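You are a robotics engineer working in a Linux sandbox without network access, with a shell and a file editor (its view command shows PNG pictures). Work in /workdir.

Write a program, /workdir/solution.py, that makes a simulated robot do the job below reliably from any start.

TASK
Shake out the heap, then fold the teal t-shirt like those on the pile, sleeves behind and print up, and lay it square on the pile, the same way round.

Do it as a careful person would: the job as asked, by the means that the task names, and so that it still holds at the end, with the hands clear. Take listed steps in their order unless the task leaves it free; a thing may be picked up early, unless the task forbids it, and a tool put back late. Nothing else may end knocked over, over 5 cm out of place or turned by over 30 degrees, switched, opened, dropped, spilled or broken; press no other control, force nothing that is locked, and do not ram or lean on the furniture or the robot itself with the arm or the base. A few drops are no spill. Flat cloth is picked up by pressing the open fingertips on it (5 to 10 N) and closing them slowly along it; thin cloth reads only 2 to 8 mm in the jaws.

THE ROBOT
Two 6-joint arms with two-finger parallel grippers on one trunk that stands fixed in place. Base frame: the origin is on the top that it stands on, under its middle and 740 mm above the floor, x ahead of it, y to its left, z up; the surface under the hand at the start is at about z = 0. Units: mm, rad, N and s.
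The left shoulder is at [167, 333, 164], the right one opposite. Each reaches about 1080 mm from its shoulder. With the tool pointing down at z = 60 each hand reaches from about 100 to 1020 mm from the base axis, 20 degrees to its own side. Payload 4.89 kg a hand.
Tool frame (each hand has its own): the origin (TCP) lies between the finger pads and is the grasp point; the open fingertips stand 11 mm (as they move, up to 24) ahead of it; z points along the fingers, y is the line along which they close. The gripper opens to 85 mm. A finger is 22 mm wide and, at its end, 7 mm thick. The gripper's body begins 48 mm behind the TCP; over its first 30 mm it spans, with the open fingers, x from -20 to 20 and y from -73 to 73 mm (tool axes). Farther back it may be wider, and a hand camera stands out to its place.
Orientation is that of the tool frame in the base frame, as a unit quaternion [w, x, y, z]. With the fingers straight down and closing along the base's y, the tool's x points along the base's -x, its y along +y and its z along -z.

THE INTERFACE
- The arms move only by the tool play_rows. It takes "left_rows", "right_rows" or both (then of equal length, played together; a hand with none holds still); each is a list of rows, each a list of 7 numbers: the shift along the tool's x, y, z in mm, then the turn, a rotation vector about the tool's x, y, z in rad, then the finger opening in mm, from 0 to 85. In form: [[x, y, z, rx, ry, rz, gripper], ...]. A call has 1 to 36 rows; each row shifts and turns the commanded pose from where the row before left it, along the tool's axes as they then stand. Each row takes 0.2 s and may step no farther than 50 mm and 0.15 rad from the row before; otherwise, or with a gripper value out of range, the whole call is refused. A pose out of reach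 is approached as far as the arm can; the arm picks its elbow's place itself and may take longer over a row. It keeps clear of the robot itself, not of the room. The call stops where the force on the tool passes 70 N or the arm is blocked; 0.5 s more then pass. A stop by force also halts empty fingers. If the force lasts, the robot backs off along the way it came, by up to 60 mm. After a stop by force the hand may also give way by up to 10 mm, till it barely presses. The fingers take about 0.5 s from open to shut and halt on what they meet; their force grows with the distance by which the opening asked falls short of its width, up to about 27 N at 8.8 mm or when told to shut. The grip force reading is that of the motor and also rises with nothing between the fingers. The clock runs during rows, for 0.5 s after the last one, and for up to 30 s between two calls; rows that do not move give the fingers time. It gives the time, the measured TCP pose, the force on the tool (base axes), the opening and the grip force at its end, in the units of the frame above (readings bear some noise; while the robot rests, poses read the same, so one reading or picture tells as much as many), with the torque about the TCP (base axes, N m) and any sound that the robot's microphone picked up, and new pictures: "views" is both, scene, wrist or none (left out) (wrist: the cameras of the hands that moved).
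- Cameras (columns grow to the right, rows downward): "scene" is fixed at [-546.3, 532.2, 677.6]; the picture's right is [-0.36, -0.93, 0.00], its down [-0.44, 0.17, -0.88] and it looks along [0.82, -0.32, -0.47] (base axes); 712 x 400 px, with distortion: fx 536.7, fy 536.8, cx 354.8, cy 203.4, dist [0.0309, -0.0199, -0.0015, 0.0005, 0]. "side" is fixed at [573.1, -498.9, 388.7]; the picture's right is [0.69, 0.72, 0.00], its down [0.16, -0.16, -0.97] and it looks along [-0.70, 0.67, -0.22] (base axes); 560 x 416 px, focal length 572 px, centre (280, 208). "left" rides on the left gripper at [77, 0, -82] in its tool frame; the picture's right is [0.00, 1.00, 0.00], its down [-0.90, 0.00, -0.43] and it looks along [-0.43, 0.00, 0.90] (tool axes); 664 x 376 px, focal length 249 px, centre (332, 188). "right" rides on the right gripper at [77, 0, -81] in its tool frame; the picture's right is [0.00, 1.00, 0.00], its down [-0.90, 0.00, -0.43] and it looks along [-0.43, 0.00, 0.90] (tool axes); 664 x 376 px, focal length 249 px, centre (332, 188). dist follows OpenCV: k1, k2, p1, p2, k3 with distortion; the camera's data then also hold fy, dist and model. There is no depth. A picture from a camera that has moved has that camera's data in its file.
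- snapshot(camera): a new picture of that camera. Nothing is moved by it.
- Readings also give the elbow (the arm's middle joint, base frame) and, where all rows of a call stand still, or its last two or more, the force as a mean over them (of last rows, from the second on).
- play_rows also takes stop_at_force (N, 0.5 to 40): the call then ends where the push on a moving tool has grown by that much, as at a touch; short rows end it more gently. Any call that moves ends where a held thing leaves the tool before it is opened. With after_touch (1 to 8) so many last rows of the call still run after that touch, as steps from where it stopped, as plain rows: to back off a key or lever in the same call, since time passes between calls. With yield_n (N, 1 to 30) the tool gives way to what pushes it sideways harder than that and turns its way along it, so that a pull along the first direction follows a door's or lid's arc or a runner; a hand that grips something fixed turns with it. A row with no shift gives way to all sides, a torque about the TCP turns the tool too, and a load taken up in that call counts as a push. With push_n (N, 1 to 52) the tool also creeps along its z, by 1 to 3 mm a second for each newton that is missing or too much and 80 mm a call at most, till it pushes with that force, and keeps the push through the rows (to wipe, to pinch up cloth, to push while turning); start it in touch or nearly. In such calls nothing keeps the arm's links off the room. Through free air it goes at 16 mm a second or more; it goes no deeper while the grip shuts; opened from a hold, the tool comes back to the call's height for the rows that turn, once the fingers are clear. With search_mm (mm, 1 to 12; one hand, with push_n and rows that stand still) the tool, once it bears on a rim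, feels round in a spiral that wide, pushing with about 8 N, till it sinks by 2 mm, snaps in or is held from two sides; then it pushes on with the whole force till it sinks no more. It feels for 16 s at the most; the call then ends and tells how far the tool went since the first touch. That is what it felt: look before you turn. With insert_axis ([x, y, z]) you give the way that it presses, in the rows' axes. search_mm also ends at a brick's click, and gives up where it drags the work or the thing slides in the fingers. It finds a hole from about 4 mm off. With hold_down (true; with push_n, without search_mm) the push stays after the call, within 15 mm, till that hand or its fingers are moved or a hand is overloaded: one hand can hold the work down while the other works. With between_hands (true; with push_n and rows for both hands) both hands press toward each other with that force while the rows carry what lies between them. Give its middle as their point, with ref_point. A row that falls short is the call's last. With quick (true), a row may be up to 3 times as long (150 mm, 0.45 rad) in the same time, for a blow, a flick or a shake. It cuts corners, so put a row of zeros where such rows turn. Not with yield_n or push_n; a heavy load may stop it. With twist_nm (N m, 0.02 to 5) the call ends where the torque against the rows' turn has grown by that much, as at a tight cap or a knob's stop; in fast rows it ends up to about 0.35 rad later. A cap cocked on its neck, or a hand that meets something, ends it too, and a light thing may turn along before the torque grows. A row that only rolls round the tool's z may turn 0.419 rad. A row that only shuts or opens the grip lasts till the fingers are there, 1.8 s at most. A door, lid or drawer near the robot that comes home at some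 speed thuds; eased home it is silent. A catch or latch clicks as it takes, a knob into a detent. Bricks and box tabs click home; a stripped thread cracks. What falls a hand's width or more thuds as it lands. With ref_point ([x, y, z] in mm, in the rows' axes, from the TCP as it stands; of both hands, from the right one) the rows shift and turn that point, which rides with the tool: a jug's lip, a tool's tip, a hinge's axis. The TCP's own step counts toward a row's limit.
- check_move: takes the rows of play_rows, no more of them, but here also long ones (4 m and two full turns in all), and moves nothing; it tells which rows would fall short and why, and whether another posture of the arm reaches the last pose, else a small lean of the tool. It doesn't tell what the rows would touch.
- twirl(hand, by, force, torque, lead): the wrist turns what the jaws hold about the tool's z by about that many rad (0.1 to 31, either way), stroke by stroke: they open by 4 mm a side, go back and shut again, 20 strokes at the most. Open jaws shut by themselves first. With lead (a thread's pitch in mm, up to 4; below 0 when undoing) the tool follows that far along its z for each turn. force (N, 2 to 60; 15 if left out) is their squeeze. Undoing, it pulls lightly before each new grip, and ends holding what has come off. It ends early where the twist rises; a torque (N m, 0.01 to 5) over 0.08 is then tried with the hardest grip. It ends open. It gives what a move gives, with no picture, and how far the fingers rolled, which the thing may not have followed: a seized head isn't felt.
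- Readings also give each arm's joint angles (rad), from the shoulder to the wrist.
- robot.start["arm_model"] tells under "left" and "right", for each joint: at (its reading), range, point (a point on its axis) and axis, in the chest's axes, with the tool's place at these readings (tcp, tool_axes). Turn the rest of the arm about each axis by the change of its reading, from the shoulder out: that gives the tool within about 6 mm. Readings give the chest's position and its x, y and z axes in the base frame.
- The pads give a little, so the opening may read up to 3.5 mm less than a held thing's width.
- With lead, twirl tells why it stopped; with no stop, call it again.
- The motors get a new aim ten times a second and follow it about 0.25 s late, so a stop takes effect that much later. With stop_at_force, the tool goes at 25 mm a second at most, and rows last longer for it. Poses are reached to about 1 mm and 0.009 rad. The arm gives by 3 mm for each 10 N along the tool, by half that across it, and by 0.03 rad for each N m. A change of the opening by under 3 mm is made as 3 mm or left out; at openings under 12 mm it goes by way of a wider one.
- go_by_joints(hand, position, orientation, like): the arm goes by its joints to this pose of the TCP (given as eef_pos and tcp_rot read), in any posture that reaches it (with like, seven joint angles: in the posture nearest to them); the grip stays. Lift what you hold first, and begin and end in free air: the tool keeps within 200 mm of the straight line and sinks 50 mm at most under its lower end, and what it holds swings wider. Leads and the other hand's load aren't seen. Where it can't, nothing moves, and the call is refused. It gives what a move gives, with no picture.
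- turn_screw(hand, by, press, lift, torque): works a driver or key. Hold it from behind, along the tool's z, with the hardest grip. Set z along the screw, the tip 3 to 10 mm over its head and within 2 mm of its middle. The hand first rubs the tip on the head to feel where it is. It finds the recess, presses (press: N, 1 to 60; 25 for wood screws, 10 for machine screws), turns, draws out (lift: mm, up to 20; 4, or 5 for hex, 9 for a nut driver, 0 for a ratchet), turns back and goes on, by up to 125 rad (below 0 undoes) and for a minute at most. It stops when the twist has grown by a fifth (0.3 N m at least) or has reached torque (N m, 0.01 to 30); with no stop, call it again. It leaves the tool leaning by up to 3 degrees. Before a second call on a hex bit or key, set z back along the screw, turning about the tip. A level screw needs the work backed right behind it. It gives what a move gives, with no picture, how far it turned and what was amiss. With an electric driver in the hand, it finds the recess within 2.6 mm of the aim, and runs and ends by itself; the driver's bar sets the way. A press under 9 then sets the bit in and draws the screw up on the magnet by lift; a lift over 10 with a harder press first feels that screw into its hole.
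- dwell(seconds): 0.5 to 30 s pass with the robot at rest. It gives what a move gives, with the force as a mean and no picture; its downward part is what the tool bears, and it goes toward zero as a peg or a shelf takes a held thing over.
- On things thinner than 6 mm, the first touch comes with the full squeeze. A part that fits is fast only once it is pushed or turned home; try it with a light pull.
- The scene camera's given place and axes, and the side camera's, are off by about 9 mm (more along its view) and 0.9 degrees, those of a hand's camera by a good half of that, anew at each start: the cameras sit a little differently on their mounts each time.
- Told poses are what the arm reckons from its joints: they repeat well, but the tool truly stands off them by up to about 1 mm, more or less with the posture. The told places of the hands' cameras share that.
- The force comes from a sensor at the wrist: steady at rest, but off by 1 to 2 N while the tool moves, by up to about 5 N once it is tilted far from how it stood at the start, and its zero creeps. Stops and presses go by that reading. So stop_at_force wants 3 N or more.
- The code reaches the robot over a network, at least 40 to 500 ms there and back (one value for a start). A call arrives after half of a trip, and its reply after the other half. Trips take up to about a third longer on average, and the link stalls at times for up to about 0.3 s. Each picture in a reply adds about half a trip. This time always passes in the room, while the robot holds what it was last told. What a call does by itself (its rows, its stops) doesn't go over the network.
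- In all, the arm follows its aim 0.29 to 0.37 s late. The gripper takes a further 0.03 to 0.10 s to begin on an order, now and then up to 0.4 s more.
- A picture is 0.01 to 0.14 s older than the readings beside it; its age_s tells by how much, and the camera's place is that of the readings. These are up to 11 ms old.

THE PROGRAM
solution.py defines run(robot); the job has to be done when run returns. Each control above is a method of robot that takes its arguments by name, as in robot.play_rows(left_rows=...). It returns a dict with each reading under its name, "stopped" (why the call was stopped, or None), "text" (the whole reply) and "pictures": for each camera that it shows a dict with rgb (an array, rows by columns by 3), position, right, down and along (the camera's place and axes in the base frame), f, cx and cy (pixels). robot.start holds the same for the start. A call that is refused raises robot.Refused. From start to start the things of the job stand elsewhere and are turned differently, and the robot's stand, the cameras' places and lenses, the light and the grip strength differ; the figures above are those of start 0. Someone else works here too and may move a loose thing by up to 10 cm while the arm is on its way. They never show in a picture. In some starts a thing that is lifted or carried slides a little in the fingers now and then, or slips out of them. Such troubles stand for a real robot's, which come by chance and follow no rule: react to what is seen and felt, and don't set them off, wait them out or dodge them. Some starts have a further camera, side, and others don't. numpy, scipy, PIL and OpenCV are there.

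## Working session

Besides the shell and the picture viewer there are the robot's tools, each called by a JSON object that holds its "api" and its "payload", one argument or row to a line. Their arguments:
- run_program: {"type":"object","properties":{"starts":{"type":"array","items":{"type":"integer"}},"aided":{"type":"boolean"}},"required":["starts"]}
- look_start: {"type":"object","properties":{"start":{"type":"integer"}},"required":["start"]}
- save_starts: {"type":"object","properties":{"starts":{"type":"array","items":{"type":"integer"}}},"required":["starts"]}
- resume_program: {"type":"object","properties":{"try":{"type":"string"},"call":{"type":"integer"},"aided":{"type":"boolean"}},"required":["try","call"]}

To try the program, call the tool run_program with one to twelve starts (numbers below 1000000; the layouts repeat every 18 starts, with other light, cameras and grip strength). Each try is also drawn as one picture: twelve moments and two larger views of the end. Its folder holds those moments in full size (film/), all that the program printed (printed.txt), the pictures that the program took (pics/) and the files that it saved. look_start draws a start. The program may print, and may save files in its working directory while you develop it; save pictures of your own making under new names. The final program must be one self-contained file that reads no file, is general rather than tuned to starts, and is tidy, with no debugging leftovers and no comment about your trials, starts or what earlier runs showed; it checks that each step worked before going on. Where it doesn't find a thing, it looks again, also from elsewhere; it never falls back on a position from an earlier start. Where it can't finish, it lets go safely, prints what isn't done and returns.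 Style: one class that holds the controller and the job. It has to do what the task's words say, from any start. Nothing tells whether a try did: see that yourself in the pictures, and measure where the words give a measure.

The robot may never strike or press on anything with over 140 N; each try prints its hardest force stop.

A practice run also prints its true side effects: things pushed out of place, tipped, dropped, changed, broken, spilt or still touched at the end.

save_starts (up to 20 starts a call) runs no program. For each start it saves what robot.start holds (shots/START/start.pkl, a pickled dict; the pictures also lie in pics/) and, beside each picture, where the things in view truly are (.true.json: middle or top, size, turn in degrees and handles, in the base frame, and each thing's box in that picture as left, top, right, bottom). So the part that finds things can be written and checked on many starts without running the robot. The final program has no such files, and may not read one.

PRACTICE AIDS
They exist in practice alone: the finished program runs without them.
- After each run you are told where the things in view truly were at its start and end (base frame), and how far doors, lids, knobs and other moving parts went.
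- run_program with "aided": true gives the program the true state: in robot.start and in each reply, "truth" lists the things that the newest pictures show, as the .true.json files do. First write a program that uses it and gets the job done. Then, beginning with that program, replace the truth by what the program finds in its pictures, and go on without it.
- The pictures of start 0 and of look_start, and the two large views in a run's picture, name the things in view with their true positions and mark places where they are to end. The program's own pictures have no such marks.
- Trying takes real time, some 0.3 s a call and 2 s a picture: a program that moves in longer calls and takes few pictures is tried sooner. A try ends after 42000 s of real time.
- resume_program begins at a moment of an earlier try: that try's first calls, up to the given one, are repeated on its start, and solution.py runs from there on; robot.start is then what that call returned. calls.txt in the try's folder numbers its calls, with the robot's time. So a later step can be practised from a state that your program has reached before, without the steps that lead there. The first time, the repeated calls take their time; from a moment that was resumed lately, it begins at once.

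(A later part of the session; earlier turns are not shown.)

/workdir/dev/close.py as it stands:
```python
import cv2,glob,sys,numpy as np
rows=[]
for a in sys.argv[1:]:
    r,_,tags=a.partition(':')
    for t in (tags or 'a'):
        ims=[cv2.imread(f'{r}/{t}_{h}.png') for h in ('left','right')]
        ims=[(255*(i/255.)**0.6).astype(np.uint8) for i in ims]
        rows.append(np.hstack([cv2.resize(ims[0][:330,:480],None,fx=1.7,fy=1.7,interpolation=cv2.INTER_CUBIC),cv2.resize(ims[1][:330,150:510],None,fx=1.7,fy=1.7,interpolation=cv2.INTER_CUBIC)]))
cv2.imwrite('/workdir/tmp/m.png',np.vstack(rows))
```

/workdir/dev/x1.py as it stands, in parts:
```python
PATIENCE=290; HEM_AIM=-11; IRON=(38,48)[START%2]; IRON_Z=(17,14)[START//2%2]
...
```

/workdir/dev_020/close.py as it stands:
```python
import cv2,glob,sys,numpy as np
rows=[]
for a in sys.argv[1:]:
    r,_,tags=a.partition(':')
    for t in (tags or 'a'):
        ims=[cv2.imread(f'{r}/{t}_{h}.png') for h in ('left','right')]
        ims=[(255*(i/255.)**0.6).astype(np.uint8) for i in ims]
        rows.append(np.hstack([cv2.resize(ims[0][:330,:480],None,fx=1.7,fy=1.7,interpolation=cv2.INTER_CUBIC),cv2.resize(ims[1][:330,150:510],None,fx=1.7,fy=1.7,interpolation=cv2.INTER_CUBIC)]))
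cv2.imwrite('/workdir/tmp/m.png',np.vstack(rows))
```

{"api": "run_program", "payload": {
  "starts": [12,13,14,15,16,17,18,19,21,22,28,43],
  "aided": true
}}

```text
start 12: the program ran to its end; ended at 252 s after 126 calls; force stops 0; side effects: none; picture: runs/021_start12/film.png
truly, at the start (base frame, mm): teal t-shirt middle [194.0, 110.0, 35.0], its own corners (two of the hem, then the upper outer ends) [[113.0, 115.0, 2.0], [189.0, 133.0, 1.0], [211.0, 12.0, 1.0], [133.0, 183.0, 3.0]], the middle of its top edge [285.0, 57.0, 2.0], 17% lying open; washing tub middle [409.0, 533.0, 30.0], turned -12.0 degrees; boxed spool middle [405.0, 908.0, 315.0], turned 0.0 degrees; boxed spool middle [320.0, 904.0, 315.0], turned 0.0 degrees
truly, at the end (base frame, mm): teal t-shirt middle [368.0, -331.0, 76.0], its own corners (two of the hem, then the upper outer ends) [[476.0, -259.0, 65.0], [462.0, -383.0, 67.0], [409.0, -305.0, 76.0], [394.0, -365.0, 77.0]], the middle of its top edge [490.0, -310.0, 62.0], 28% lying open; folded teal t-shirt middle [374.0, -331.0, 52.0], turned -91.0 degrees; folded teal t-shirt middle [384.0, -333.0, 31.0], turned -90.0 degrees; folded teal t-shirt middle [377.0, -329.0, 10.0], turned -92.0 degrees; washing tub middle [409.0, 533.0, 30.0], turned -12.0 degrees
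None shake open cuffs cuffs unfold fold fold half pile

start 13: the program ran to its end; ended at 312 s after 188 calls; force stops 0; side effects: none; picture: runs/021_start13/film.png
truly, at the start (base frame, mm): teal t-shirt middle [194.0, 60.0, 35.0], its own corners (two of the hem, then the upper outer ends) [[113.0, 65.0, 2.0], [189.0, 83.0, 1.0], [211.0, -38.0, 1.0], [133.0, 133.0, 3.0]], the middle of its top edge [285.0, 7.0, 2.0], 17% lying open; washing tub middle [381.0, 520.0, 30.0], turned -4.0 degrees; boxed spool middle [490.0, 850.0, 315.0], turned 0.0 degrees; boxed spool middle [660.0, 852.0, 315.0], turned 0.0 degrees; folded teal t-shirt middle [312.0, -374.0, 52.0], turned -88.0 degrees; boxed spool middle [405.0, 857.0, 315.0], turned 0.0 degrees; folded teal t-shirt middle [326.0, -372.0, 31.0], turned -87.0 degrees; folded teal t-shirt middle [317.0, -369.0, 10.0], turned -90.0 degrees
truly, at the end (base frame, mm): teal t-shirt middle [521.0, 38.0, 8.0], its own corners (two of the hem, then the upper outer ends) [[661.0, 204.0, 11.0], [481.0, 236.0, 2.0], [283.0, 90.0, 8.0], [685.0, -162.0, 22.0]], the middle of its top edge [448.0, -118.0, 4.0], 73% lying open; folded teal t-shirt middle [289.0, -381.0, 52.0], turned -90.0 degrees; folded teal t-shirt middle [300.0, -382.0, 31.0], turned -89.0 degrees; washing tub middle [381.0, 520.0, 30.0], turned -4.0 degrees; folded teal t-shirt middle [292.0, -378.0, 10.0], turned -92.0 degrees; boxed spool middle [490.0, 850.0, 315.0], turned 0.0 degrees; boxed spool middle [405.0, 857.0, 315.0], turned 0.0 degrees; boxed spool middle [320.0, 853.0, 315.0], turned 0.0 degrees
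T: the shirt doesn't lie sq|T: the shirt could not be s|pile (the shirt could not be spread out) shake open open cuffs unfold cuffs unfold fold fold half pile ! shake open open !

start 14: the program ran to its end; ended at 298 s after 153 calls; force stops 0; side effects: none; picture: runs/021_start14/film.png
truly, at the start (base frame, mm): teal t-shirt middle [194.0, 160.0, 35.0], its own corners (two of the hem, then the upper outer ends) [[113.0, 165.0, 2.0], [189.0, 183.0, 1.0], [211.0, 62.0, 1.0], [133.0, 233.0, 3.0]], the middle of its top edge [285.0, 107.0, 2.0], 17% lying open; boxed spool middle [490.0, 950.0, 315.0], turned 0.0 degrees; washing tub middle [324.0, 590.0, 30.0], turned 10.0 degrees; boxed spool middle [660.0, 953.0, 315.0], turned 0.0 degrees; boxed spool middle [405.0, 958.0, 315.0], turned 0.0 degrees; folded teal t-shirt middle [246.0, -202.0, 52.0], turned -119.0 degrees; folded teal t-shirt middle [253.0, -205.0, 31.0], turned -118.0 degrees; boxed spool middle [320.0, 954.0, 315.0], turned 0.0 degrees; folded teal t-shirt middle [250.0, -197.0, 10.0], turned -121.0 degrees
truly, at the end (base frame, mm): teal t-shirt middle [239.0, -200.0, 74.0], its own corners (two of the hem, then the upper outer ends) [[396.0, -183.0, 67.0], [317.0, -319.0, 68.0], [272.0, -185.0, 67.0], [262.0, -236.0, 78.0]], the middle of its top edge [336.0, -262.0, 67.0], 30% lying open; folded teal t-shirt middle [246.0, -202.0, 52.0], turned -119.0 degrees; washing tub middle [324.0, 590.0, 30.0], turned 10.0 degrees; folded teal t-shirt middle [253.0, -205.0, 31.0], turned -118.0 degrees
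None shake open open cuffs unfold cuffs unfold fold fold half pile

start 15: the program ran to its end; ended at 242 s after 133 calls; force stops 0; side effects: none; picture: runs/021_start15/film.png
truly, at the start (base frame, mm): teal t-shirt middle [194.0, 60.0, 35.0], its own corners (two of the hem, then the upper outer ends) [[113.0, 65.0, 2.0], [189.0, 83.0, 1.0], [211.0, -38.0, 1.0], [133.0, 133.0, 3.0]], the middle of its top edge [285.0, 7.0, 2.0], 17% lying open; washing tub middle [394.0, 482.0, 30.0], turned 23.0 degrees; folded teal t-shirt middle [449.0, -352.0, 52.0], turned -74.0 degrees; folded teal t-shirt middle [461.0, -347.0, 31.0], turned -73.0 degrees; folded teal t-shirt middle [454.0, -342.0, 10.0], turned -75.0 degrees
truly, at the end (base frame, mm): teal t-shirt middle [448.0, -354.0, 74.0], its own corners (two of the hem, then the upper outer ends) [[537.0, -263.0, 67.0], [553.0, -388.0, 85.0], [466.0, -329.0, 74.0], [501.0, -374.0, 84.0]], the middle of its top edge [561.0, -321.0, 63.0], 29% lying open; folded teal t-shirt middle [449.0, -352.0, 52.0], turned -74.0 degrees; folded teal t-shirt middle [461.0, -347.0, 31.0], turned -73.0 degrees; washing tub middle [394.0, 482.0, 30.0], turned 23.0 degrees; folded teal t-shirt middle [454.0, -342.0, 10.0], turned -75.0 degrees; boxed spool middle [490.0, 850.0, 315.0], turned 0.0 degrees; boxed spool middle [405.0, 857.0, 315.0], turned 0.0 degrees; boxed spool middle [320.0, 853.0, 315.0], turned 0.0 degrees
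None shake open cuffs unfold cuffs unfold fold fold half pile

start 16: the program ran to its end; ended at 302 s after 194 calls; force stops 0; side effects: none; picture: runs/021_start16/film.png
truly, at the start (base frame, mm): teal t-shirt middle [194.0, 60.0, 35.0], its own corners (two of the hem, then the upper outer ends) [[113.0, 65.0, 2.0], [189.0, 83.0, 1.0], [211.0, -38.0, 1.0], [133.0, 133.0, 3.0]], the middle of its top edge [285.0, 7.0, 2.0], 17% lying open; washing tub middle [362.0, 497.0, 30.0], turned 14.0 degrees; folded teal t-shirt middle [313.0, -284.0, 52.0], turned -81.0 degrees; folded teal t-shirt middle [325.0, -279.0, 31.0], turned -80.0 degrees; folded teal t-shirt middle [319.0, -274.0, 10.0], turned -82.0 degrees
truly, at the end (base frame, mm): teal t-shirt middle [590.0, 107.0, 7.0], its own corners (two of the hem, then the upper outer ends) [[635.0, 328.0, 19.0], [519.0, 180.0, 11.0], [725.0, -133.0, 27.0], [366.0, 177.0, 1.0]], the middle of its top edge [508.0, -63.0, 7.0], 62% lying open; folded teal t-shirt middle [313.0, -281.0, 52.0], turned -79.0 degrees; folded teal t-shirt middle [325.0, -275.0, 31.0], turned -78.0 degrees; washing tub middle [362.0, 497.0, 30.0], turned 14.0 degrees; folded teal t-shirt middle [318.0, -271.0, 10.0], turned -80.0 degrees; boxed spool middle [490.0, 850.0, 315.0], turned 0.0 degrees; boxed spool middle [405.0, 857.0, 315.0], turned 0.0 degrees; boxed spool middle [320.0, 853.0, 315.0], turned 0.0 degrees
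T: the shirt lies out of re|T: the shirt lies out of re|T: the shirt lies out of re|T: the shirt lies out of re|T: the fingers hold no clot|T: the fingers hold no clot|T: the fingers hold no clot|T: the shirt could not be s|pile (the shirt could not be spread out) shake open cuffs cuffs open cuffs unfold fold ! ! ! ! ! ! ! cuffs diag !

start 17: the program ran to its end; ended at 315 s after 158 calls; force stops 0; side effects: none; picture: runs/021_start17/film.png
truly, at the start (base frame, mm): teal t-shirt middle [194.0, 160.0, 35.0], its own corners (two of the hem, then the upper outer ends) [[113.0, 165.0, 2.0], [189.0, 183.0, 1.0], [211.0, 62.0, 1.0], [133.0, 233.0, 3.0]], the middle of its top edge [285.0, 107.0, 2.0], 17% lying open; washing tub middle [401.0, 588.0, 30.0], turned -17.0 degrees; folded teal t-shirt middle [265.0, -257.0, 52.0], turned -80.0 degrees; folded teal t-shirt middle [277.0, -252.0, 31.0], turned -79.0 degrees; folded teal t-shirt middle [271.0, -247.0, 10.0], turned -82.0 degrees
truly, at the end (base frame, mm): teal t-shirt middle [512.0, 125.0, 7.0], its own corners (two of the hem, then the upper outer ends) [[407.0, 342.0, 2.0], [668.0, 307.0, 12.0], [678.0, -61.0, 3.0], [270.0, 132.0, 1.0]], the middle of its top edge [462.0, -63.0, 2.0], 77% lying open; folded teal t-shirt middle [265.0, -257.0, 52.0], turned -80.0 degrees; folded teal t-shirt middle [277.0, -252.0, 31.0], turned -79.0 degrees; washing tub middle [401.0, 588.0, 30.0], turned -17.0 degrees; folded teal t-shirt middle [271.0, -247.0, 10.0], turned -82.0 degrees
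T: the shirt could not be s|pile (the shirt could not be spread out) shake open open diag cuffs diag cuffs cuffs open !

start 18: the program ran to its end; ended at 316 s after 149 calls; force stops 0; side effects: none; picture: runs/021_start18/film.png
truly, at the start (base frame, mm): teal t-shirt middle [126.0, 90.0, 35.0], its own corners (two of the hem, then the upper outer ends) [[207.0, 85.0, 2.0], [131.0, 67.0, 1.0], [109.0, 188.0, 1.0], [187.0, 17.0, 3.0]], the middle of its top edge [35.0, 143.0, 2.0], 17% lying open; washing tub middle [311.0, 527.0, 30.0], turned 12.0 degrees; folded teal t-shirt middle [381.0, -218.0, 52.0], turned -70.0 degrees; boxed spool middle [355.0, 907.0, 315.0], turned 0.0 degrees; boxed spool middle [440.0, 900.0, 315.0], turned 0.0 degrees; folded teal t-shirt middle [392.0, -216.0, 31.0], turned -69.0 degrees; boxed spool middle [270.0, 904.0, 315.0], turned 0.0 degrees; folded teal t-shirt middle [384.0, -211.0, 10.0], turned -72.0 degrees; boxed spool middle [185.0, 904.0, 315.0], turned 0.0 degrees; boxed spool middle [100.0, 896.0, 315.0], turned 0.0 degrees; boxed spool middle [610.0, 903.0, 315.0], turned 0.0 degrees
truly, at the end (base frame, mm): teal t-shirt middle [478.0, 156.0, 5.0], its own corners (two of the hem, then the upper outer ends) [[680.0, -54.0, 2.0], [372.0, -106.0, 2.0], [200.0, 237.0, 2.0], [685.0, 336.0, 11.0]], the middle of its top edge [442.0, 218.0, 6.0], 80% lying open; folded teal t-shirt middle [381.0, -218.0, 52.0], turned -70.0 degrees; folded teal t-shirt middle [392.0, -216.0, 31.0], turned -69.0 degrees; washing tub middle [311.0, 527.0, 30.0], turned 12.0 degrees; folded teal t-shirt middle [384.0, -211.0, 10.0], turned -72.0 degrees
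T: stopped in row 4 (right |T: the shirt could not be s|pile (the shirt could not be spread out) shake open diag cuffs diag cuffs unfold cuffs ! open !

start 19: the program ran to its end; ended at 386 s after 223 calls; force stops 0; side effects: none; picture: runs/021_start19/film.png
truly, at the start (base frame, mm): teal t-shirt middle [194.0, 160.0, 35.0], its own corners (two of the hem, then the upper outer ends) [[113.0, 165.0, 2.0], [189.0, 183.0, 1.0], [211.0, 62.0, 1.0], [133.0, 233.0, 3.0]], the middle of its top edge [285.0, 107.0, 2.0], 17% lying open; washing tub middle [328.0, 591.0, 30.0], turned -1.0 degrees; folded teal t-shirt middle [270.0, -270.0, 52.0], turned -92.0 degrees; boxed spool middle [320.0, 954.0, 315.0], turned 0.0 degrees; folded teal t-shirt middle [279.0, -273.0, 31.0], turned -91.0 degrees; boxed spool middle [405.0, 958.0, 315.0], turned 0.0 degrees; folded teal t-shirt middle [273.0, -269.0, 10.0], turned -94.0 degrees; boxed spool middle [235.0, 954.0, 315.0], turned 0.0 degrees
truly, at the end (base frame, mm): teal t-shirt middle [259.0, -275.0, 74.0], its own corners (two of the hem, then the upper outer ends) [[371.0, -203.0, 69.0], [365.0, -362.0, 69.0], [312.0, -270.0, 67.0], [287.0, -313.0, 72.0]], the middle of its top edge [378.0, -254.0, 64.0], 29% lying open; folded teal t-shirt middle [270.0, -270.0, 52.0], turned -92.0 degrees; folded teal t-shirt middle [279.0, -273.0, 31.0], turned -91.0 degrees; washing tub middle [328.0, 591.0, 30.0], turned -1.0 degrees; folded teal t-shirt middle [273.0, -269.0, 10.0], turned -94.0 degrees
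T: a hand fell short|T: the shirt isn't to be se|on the pile (the shirt isn't to be seen) shake open cuffs open diag cuffs cuffs cuffs unfold fold fold half ! !

start 21: the program ran to its end; ended at 315 s after 182 calls; force stops 1, the hardest at 90 N; side effects: none; picture: runs/021_start21/film.png
truly, at the start (base frame, mm): teal t-shirt middle [144.0, 160.0, 35.0], its own corners (two of the hem, then the upper outer ends) [[63.0, 165.0, 2.0], [139.0, 183.0, 1.0], [161.0, 62.0, 1.0], [83.0, 233.0, 3.0]], the middle of its top edge [235.0, 107.0, 2.0], 17% lying open; washing tub middle [334.0, 581.0, 30.0], turned 0.0 degrees; boxed spool middle [440.0, 950.0, 315.0], turned 0.0 degrees; boxed spool middle [355.0, 957.0, 315.0], turned 0.0 degrees; folded teal t-shirt middle [323.0, -231.0, 52.0], turned -117.0 degrees; boxed spool middle [270.0, 954.0, 315.0], turned 0.0 degrees; folded teal t-shirt middle [330.0, -234.0, 31.0], turned -116.0 degrees; folded teal t-shirt middle [327.0, -226.0, 10.0], turned -119.0 degrees
truly, at the end (base frame, mm): teal t-shirt middle [492.0, 169.0, 5.0], its own corners (two of the hem, then the upper outer ends) [[266.0, 359.0, 2.0], [271.0, 15.0, 13.0], [576.0, -98.0, 15.0], [585.0, 428.0, 11.0]], the middle of its top edge [508.0, 162.0, 6.0], 73% lying open; folded teal t-shirt middle [321.0, -233.0, 52.0], turned -117.0 degrees; folded teal t-shirt middle [329.0, -236.0, 31.0], turned -116.0 degrees; folded teal t-shirt middle [326.0, -227.0, 10.0], turned -119.0 degrees; washing tub middle [335.0, 590.0, 30.0], turned 2.0 degrees
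T: stopped in row 6 (left h|T: the fingers hold no clot|T: the shirt could not be s|pile (the shirt could not be spread out) shake open cuffs ! ! shake open cuffs unfold cuffs unfold cuffs cuffs !

start 22: the program ran to its end; ended at 306 s after 170 calls; force stops 0; side effects: none; picture: runs/021_start22/film.png
truly, at the start (base frame, mm): teal t-shirt middle [176.0, 40.0, 35.0], its own corners (two of the hem, then the upper outer ends) [[257.0, 35.0, 2.0], [181.0, 17.0, 1.0], [159.0, 138.0, 1.0], [237.0, -33.0, 3.0]], the middle of its top edge [85.0, 93.0, 2.0], 17% lying open; folded teal t-shirt middle [344.0, -334.0, 52.0], turned -94.0 degrees; folded teal t-shirt middle [353.0, -339.0, 31.0], turned -93.0 degrees; folded teal t-shirt middle [347.0, -335.0, 10.0], turned -96.0 degrees; washing tub middle [364.0, 486.0, 30.0], turned -1.0 degrees
truly, at the end (base frame, mm): teal t-shirt middle [343.0, 3.0, 5.0], its own corners (two of the hem, then the upper outer ends) [[601.0, -35.0, 11.0], [504.0, -241.0, 7.0], [134.0, -153.0, 5.0], [230.0, 36.0, 20.0]], the middle of its top edge [162.0, 124.0, 2.0], 74% lying open; folded teal t-shirt middle [344.0, -334.0, 52.0], turned -94.0 degrees; folded teal t-shirt middle [353.0, -339.0, 31.0], turned -93.0 degrees; washing tub middle [364.0, 486.0, 30.0], turned -1.0 degrees; folded teal t-shirt middle [347.0, -335.0, 10.0], turned -96.0 degrees; boxed spool middle [490.0, 850.0, 315.0], turned 0.0 degrees; boxed spool middle [405.0, 857.0, 315.0], turned 0.0 degrees; boxed spool middle [320.0, 853.0, 315.0], turned 0.0 degrees
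T: the shirt lies out of re|T: the shirt lies out of re|T: the shirt lies out of re|T: the shirt lies out of re|n the pile (the shirt lies out of reach) shake open open cuffs unfold diag cuffs unfold cuffs unfold fold ! ! ! !

start 28: the program ran to its end; ended at 320 s after 146 calls; force stops 0; side effects: none; picture: runs/021_start28/film.png
truly, at the start (base frame, mm): teal t-shirt middle [176.0, -10.0, 35.0], its own corners (two of the hem, then the upper outer ends) [[257.0, -15.0, 2.0], [181.0, -33.0, 1.0], [159.0, 88.0, 1.0], [237.0, -83.0, 3.0]], the middle of its top edge [85.0, 43.0, 2.0], 17% lying open; folded teal t-shirt middle [298.0, -344.0, 52.0], turned -114.0 degrees; folded teal t-shirt middle [305.0, -349.0, 31.0], turned -113.0 degrees; folded teal t-shirt middle [302.0, -339.0, 10.0], turned -115.0 degrees; washing tub middle [417.0, 449.0, 30.0], turned 10.0 degrees
truly, at the end (base frame, mm): teal t-shirt middle [544.0, 83.0, 6.0], its own corners (two of the hem, then the upper outer ends) [[345.0, -98.0, 2.0], [279.0, 207.0, 3.0], [575.0, 273.0, 17.0], [662.0, -146.0, 14.0]], the middle of its top edge [659.0, 144.0, 10.0], 78% lying open; folded teal t-shirt middle [298.0, -344.0, 52.0], turned -114.0 degrees; boxed spool middle [490.0, 800.0, 315.0], turned 0.0 degrees; boxed spool middle [405.0, 807.0, 315.0], turned 0.0 degrees; boxed spool middle [320.0, 803.0, 315.0], turned 0.0 degrees; washing tub middle [417.0, 449.0, 30.0], turned 10.0 degrees; folded teal t-shirt middle [305.0, -349.0, 31.0], turned -113.0 degrees; folded teal t-shirt middle [302.0, -339.0, 10.0], turned -115.0 degrees; boxed spool middle [235.0, 804.0, 315.0], turned 0.0 degrees; boxed spool middle [660.0, 802.0, 315.0], turned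 0.0 degrees
T: the fingers hold no clot|T: the shirt could not be s|pile (the shirt could not be spread out) shake open cuffs ! shake open open open open open !

start 43: the program ran to its end; ended at 293 s after 166 calls; force stops 0; side effects: none; picture: runs/021_start43/film.png
truly, at the start (base frame, mm): teal t-shirt middle [176.0, 140.0, 35.0], its own corners (two of the hem, then the upper outer ends) [[257.0, 135.0, 2.0], [181.0, 117.0, 1.0], [160.0, 238.0, 1.0], [237.0, 67.0, 3.0]], the middle of its top edge [85.0, 193.0, 2.0], 17% lying open; washing tub middle [411.0, 600.0, 30.0], turned -5.0 degrees; folded teal t-shirt middle [259.0, -248.0, 52.0], turned -73.0 degrees; boxed spool middle [490.0, 950.0, 315.0], turned 0.0 degrees; folded teal t-shirt middle [271.0, -243.0, 31.0], turned -72.0 degrees; folded teal t-shirt middle [264.0, -238.0, 10.0], turned -75.0 degrees
truly, at the end (base frame, mm): teal t-shirt middle [237.0, -264.0, 75.0], its own corners (two of the hem, then the upper outer ends) [[321.0, -155.0, 68.0], [358.0, -322.0, 68.0], [276.0, -246.0, 67.0], [289.0, -284.0, 84.0]], the middle of its top edge [351.0, -223.0, 64.0], 29% lying open; folded teal t-shirt middle [247.0, -253.0, 52.0], turned -75.0 degrees; washing tub middle [411.0, 600.0, 30.0], turned -5.0 degrees; folded teal t-shirt middle [259.0, -247.0, 31.0], turned -74.0 degrees; folded teal t-shirt middle [252.0, -243.0, 10.0], turned -77.0 degrees
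T: the shirt doesn't lie sq|he shirt doesn't lie square on the pile) shake open open cuffs unfold cuffs unfold fold fold half pile !
```

```bash
cd /workdir
grep -H "placing\|^END\|^block" runs/021_start*/log.txt | cut -c6-330; python3 dev/close.py runs/021_start12 runs/021_start14 runs/021_start15
```

```text
021_start12/log.txt:block 232.8 207.0 1.0 [[-6.5, 50.4], [21.0, -54.8], [91.4, 35.5], [109.4, -29.7]] [9.7, 13.3] 40.0
021_start12/log.txt:placing 24.2 15.0 1.1 [16.8, 0.1]
021_start12/log.txt:END a top 97.0 corners [[-111.0, -110.0], [93.0, -104.0], [103.0, 105.0], [-115.0, 102.0]] [71.0, 72.0, 74.0, 74.0] hem [[102.0, 74.0], [88.0, -50.0]] neck [116.0, 23.0] 62.0
021_start13/log.txt:block 235.1 214.4 1.0 [[13.3, 46.1], [6.5, -47.2], [102.5, 41.2], [105.8, -26.7]] [6.2, -9.1] 35.0
021_start13/log.txt:placing 25.8 32.7 1.0 [4.9, -20.3]
021_start13/log.txt:placing 25.1 33.0 1.0 [4.5, -20.9]
021_start14/log.txt:block 233.2 215.5 1.0 [[-13.7, 38.2], [-16.3, -49.4], [100.9, 43.7], [100.4, -30.6]] [8.0, -9.7] 34.0
021_start14/log.txt:placing 22.3 19.7 1.1 [2.6, -10.1]
021_start14/log.txt:END a top 95.0 corners [[112.9, -99.3], [111.6, 117.6], [-115.0, 111.4], [-115.6, -106.5]] [74.0, 62.0, 77.0, 73.0] hem [[121.9, 89.2], [114.6, -67.9]] neck [105.2, -8.6] 67.0
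021_start15/log.txt:block 232.0 211.5 1.0 [[9.9, 45.7], [10.7, -40.9], [107.5, 31.8], [100.5, -44.4]] [12.7, 7.2] 38.0
021_start15/log.txt:placing 23.9 12.2 1.1 [13.6, -4.4]
021_start15/log.txt:END a top 96.0 corners [[-115.5, -107.6], [102.9, -108.4], [105.6, 109.5], [-115.4, 104.7]] [78.0, 86.0, 74.0, 77.0] hem [[105.6, 62.6], [86.2, -61.9]] neck [112.5, 0.2] 63.0
021_start16/log.txt:placing -1.1 403.7 1.0 [-1.0, 0.1]
021_start16/log.txt:placing 1.9 401.4 1.0 [0.7, -0.1]
021_start16/log.txt:placing 2.5 401.4 1.0 [0.2, -1.7]
021_start19/log.txt:block 234.3 207.3 1.0 [[-2.3, 44.3], [8.4, -44.7], [100.5, 32.7], [110.3, -40.1]] [10.5, 9.4] 39.0
021_start43/log.txt:block 227.6 208.8 1.0 [[-0.8, 42.6], [7.1, -36.4], [95.6, 29.6], [117.0, -42.7]] [9.1, 11.0] 37.0
021_start43/log.txt:placing 22.1 37.0 1.0 [-1.6, 1.6]
```

View /workdir/tmp/m.png

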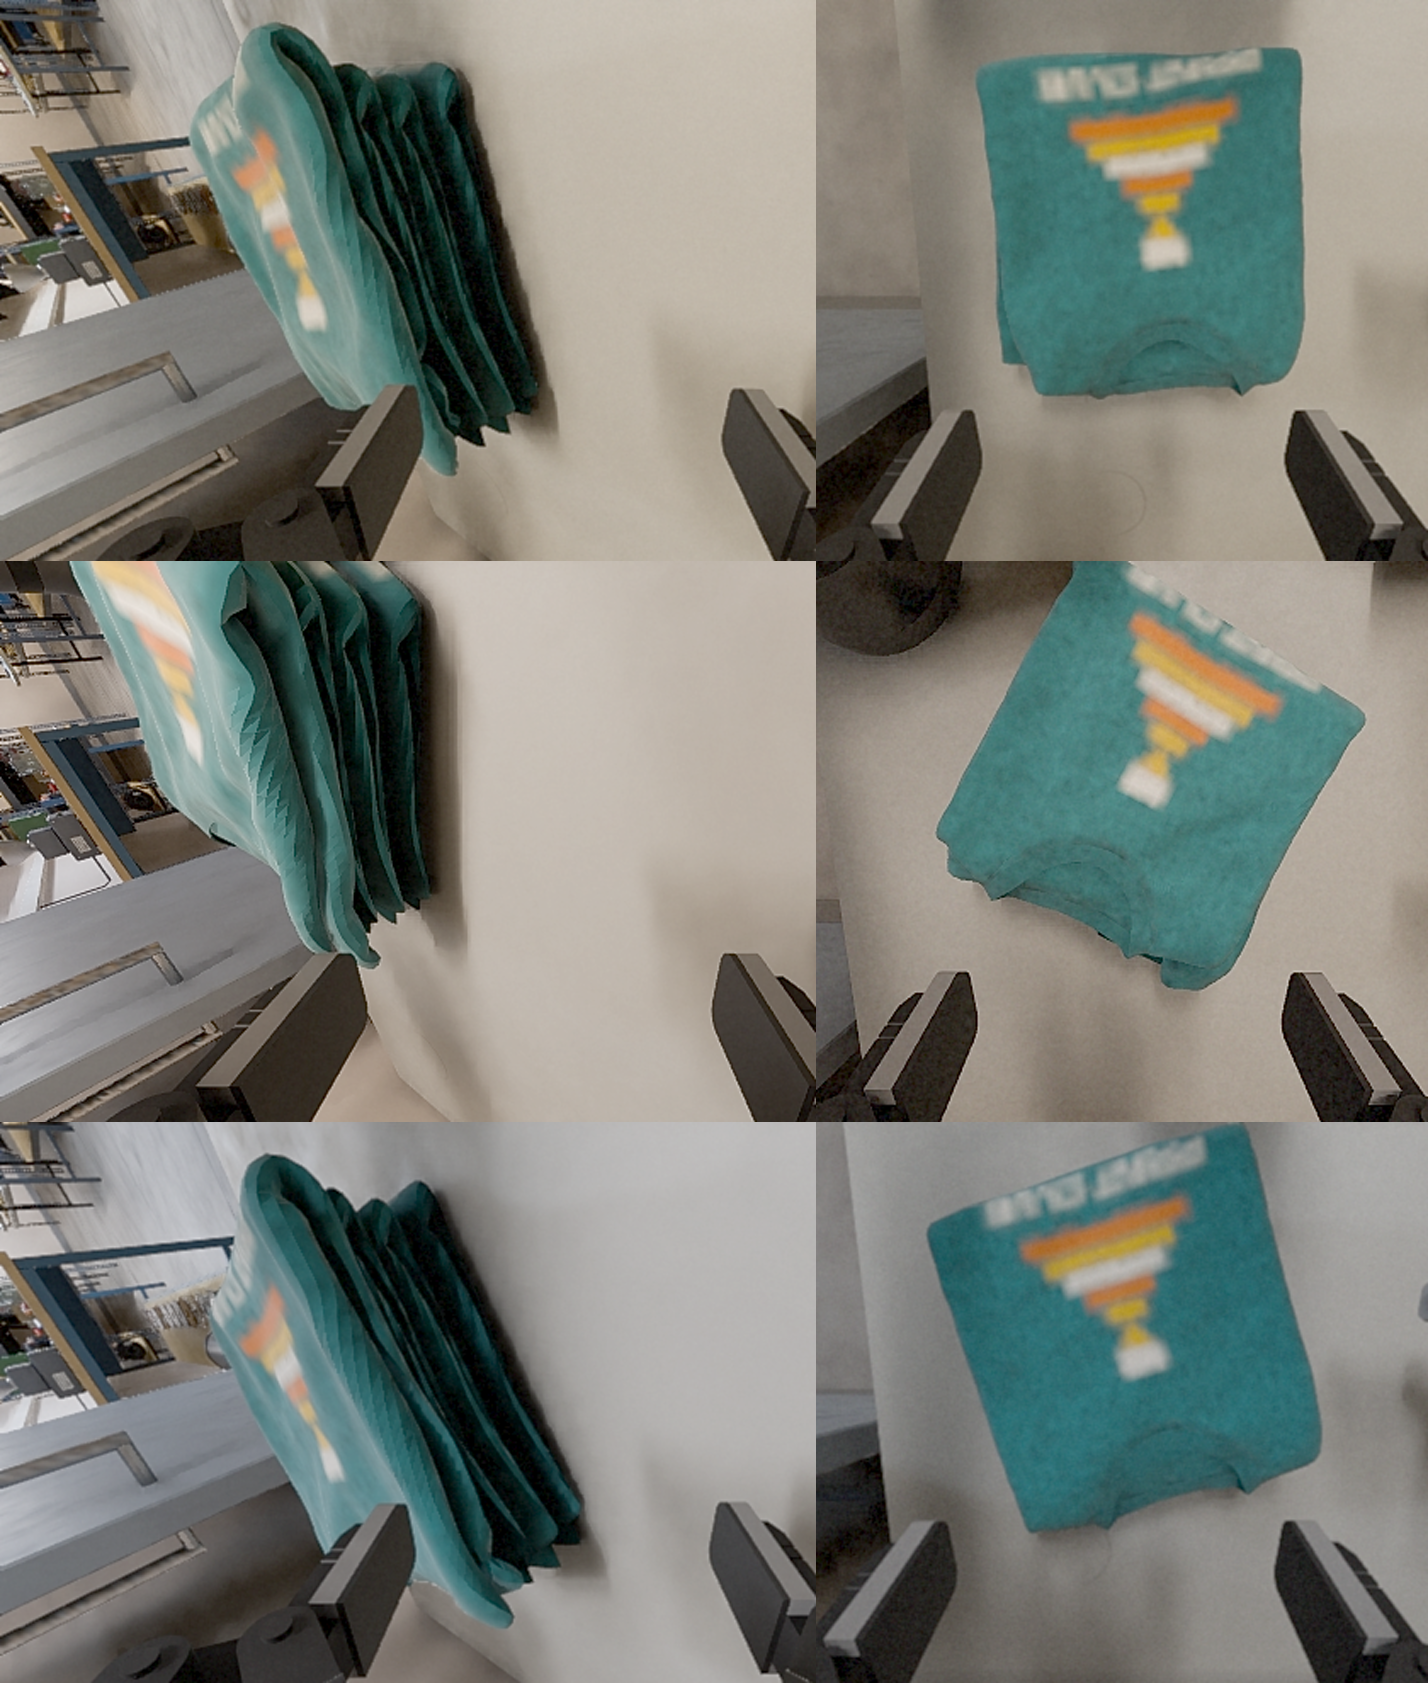

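```bash
cd /workdir; PAD=1 XR="(60,790)" YR="(-330,500)" python3 dev/looks.py tmp/m.png 6 2.6 runs/021_start12 runs/021_start13:1,2,3,4,5,6,7,8,9,10,11,12 runs/021_start14
```

```text
(no output)
```

View /workdir/tmp/m.png

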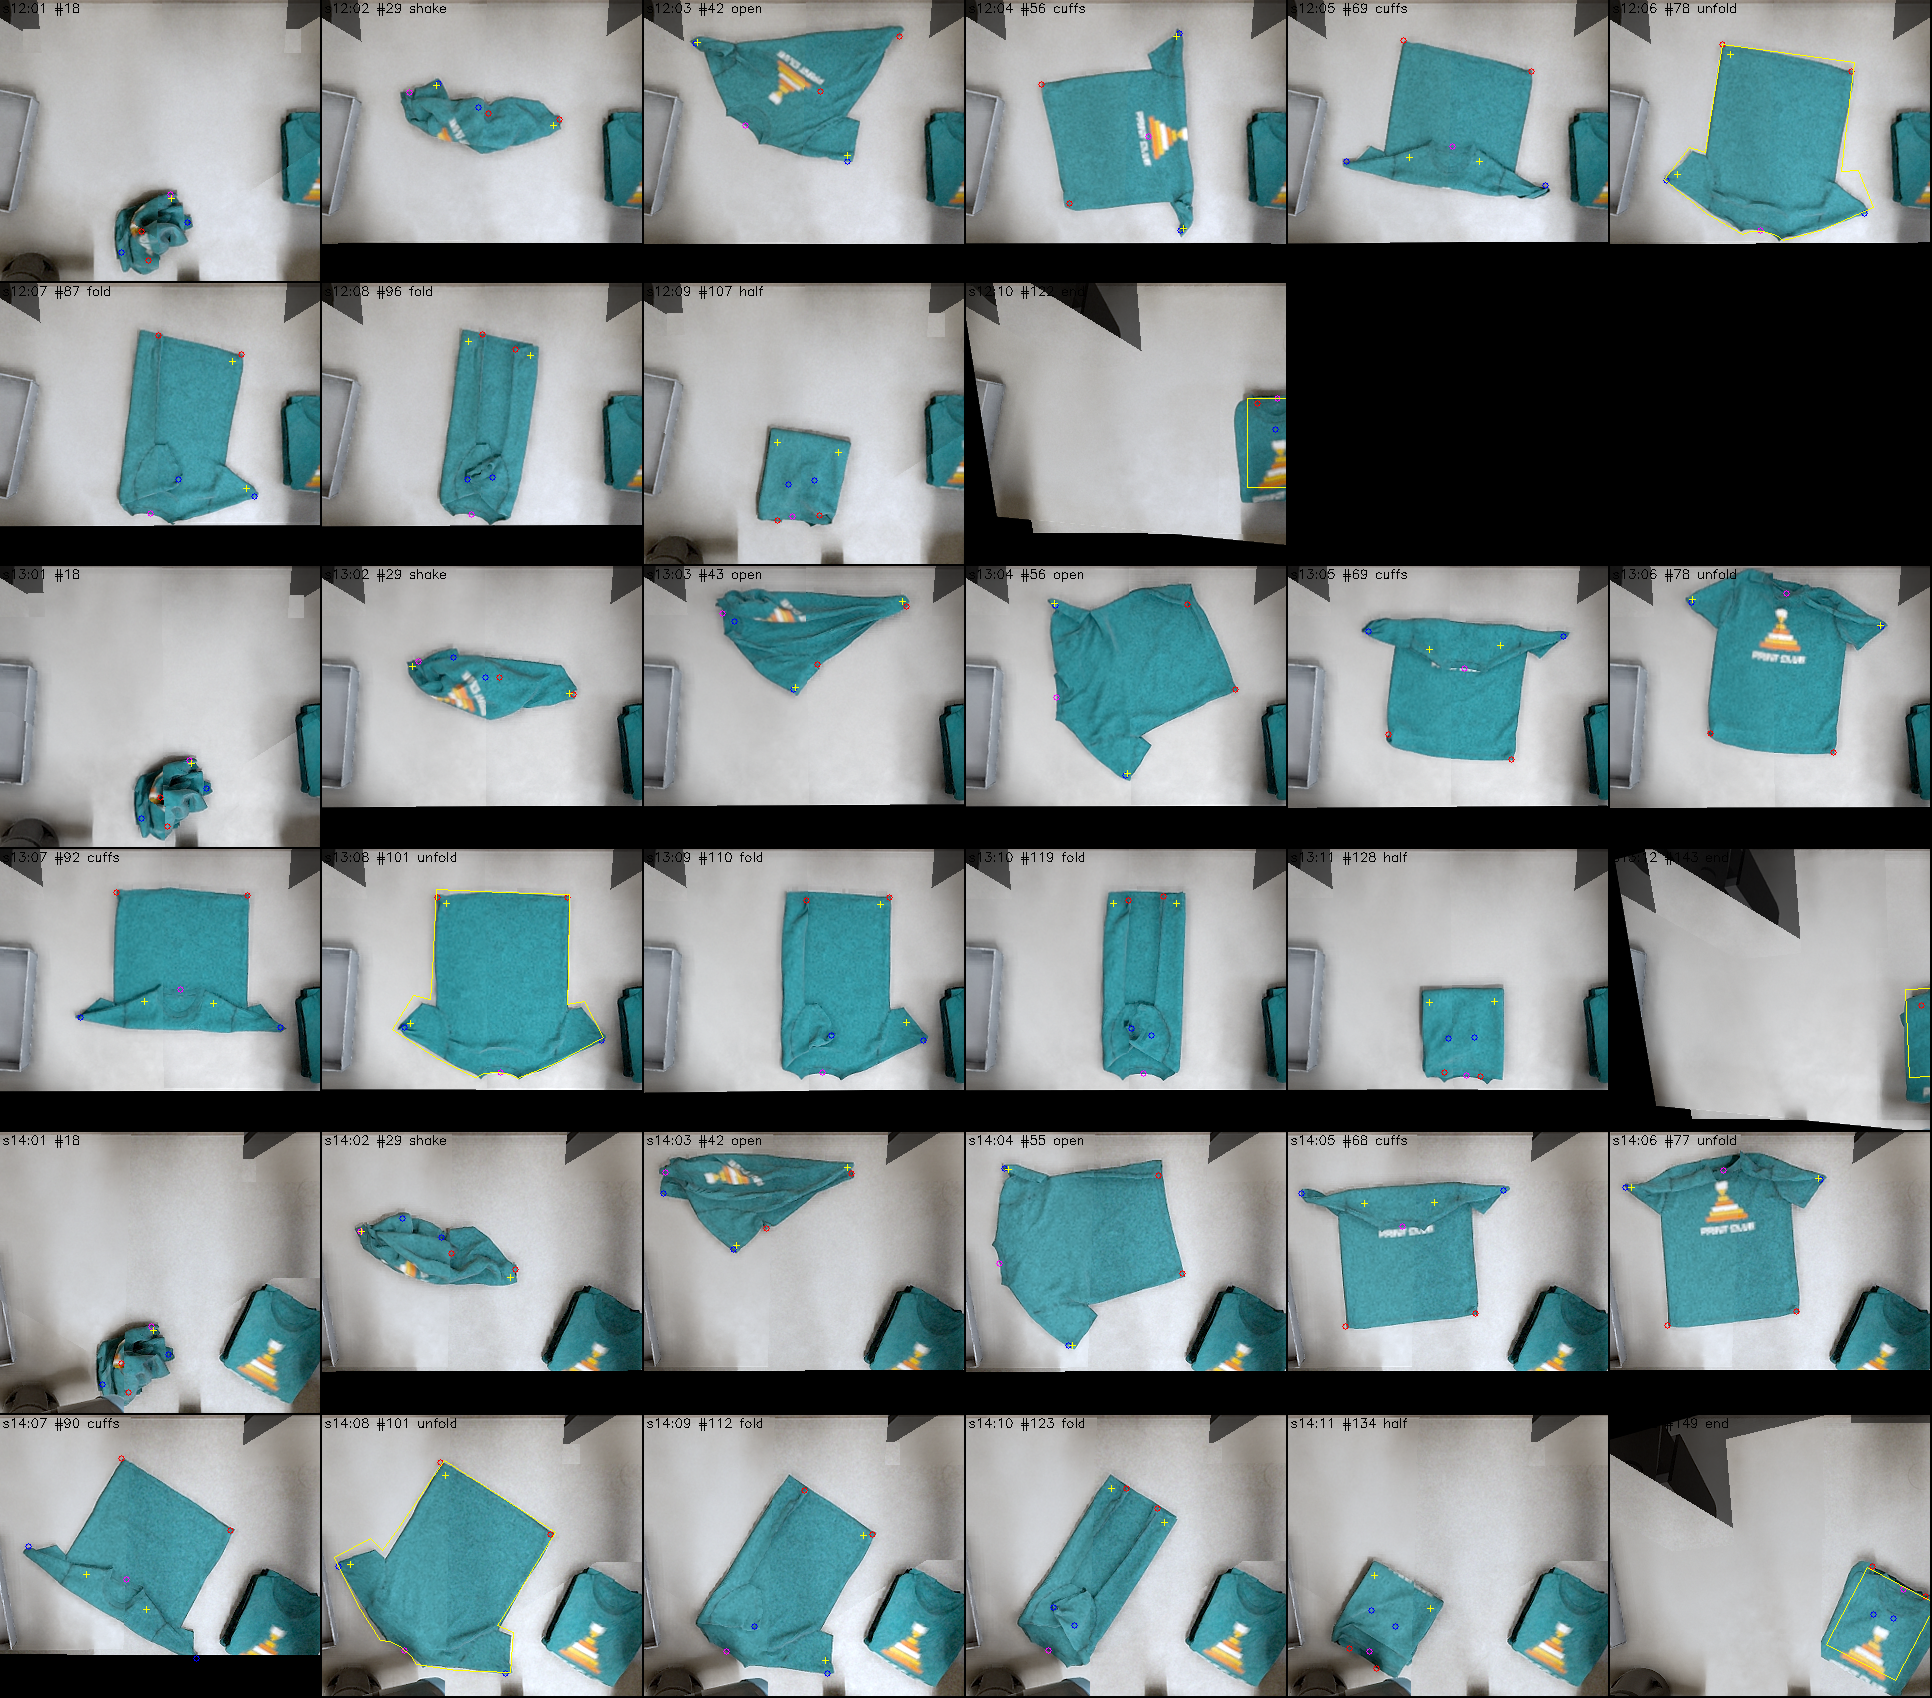

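```bash
cd /workdir; PAD=1 XR="(60,790)" YR="(-330,500)" python3 dev/looks.py tmp/m.png 6 2.6 runs/021_start16:1,2,3,4,5,6,7,8,9 runs/021_start17 runs/021_start18;  PAD=1 XR="(60,790)" YR="(-330,500)" python3 dev/looks.py tmp/m2.png 6 2.6 runs/021_start19:1,2,3,4,5,6,7,8,9,10,11,12 runs/021_start22:1,2,3,4,5,6,7,8,9,10,11,12 runs/021_start28
```

```text
(no output)
```

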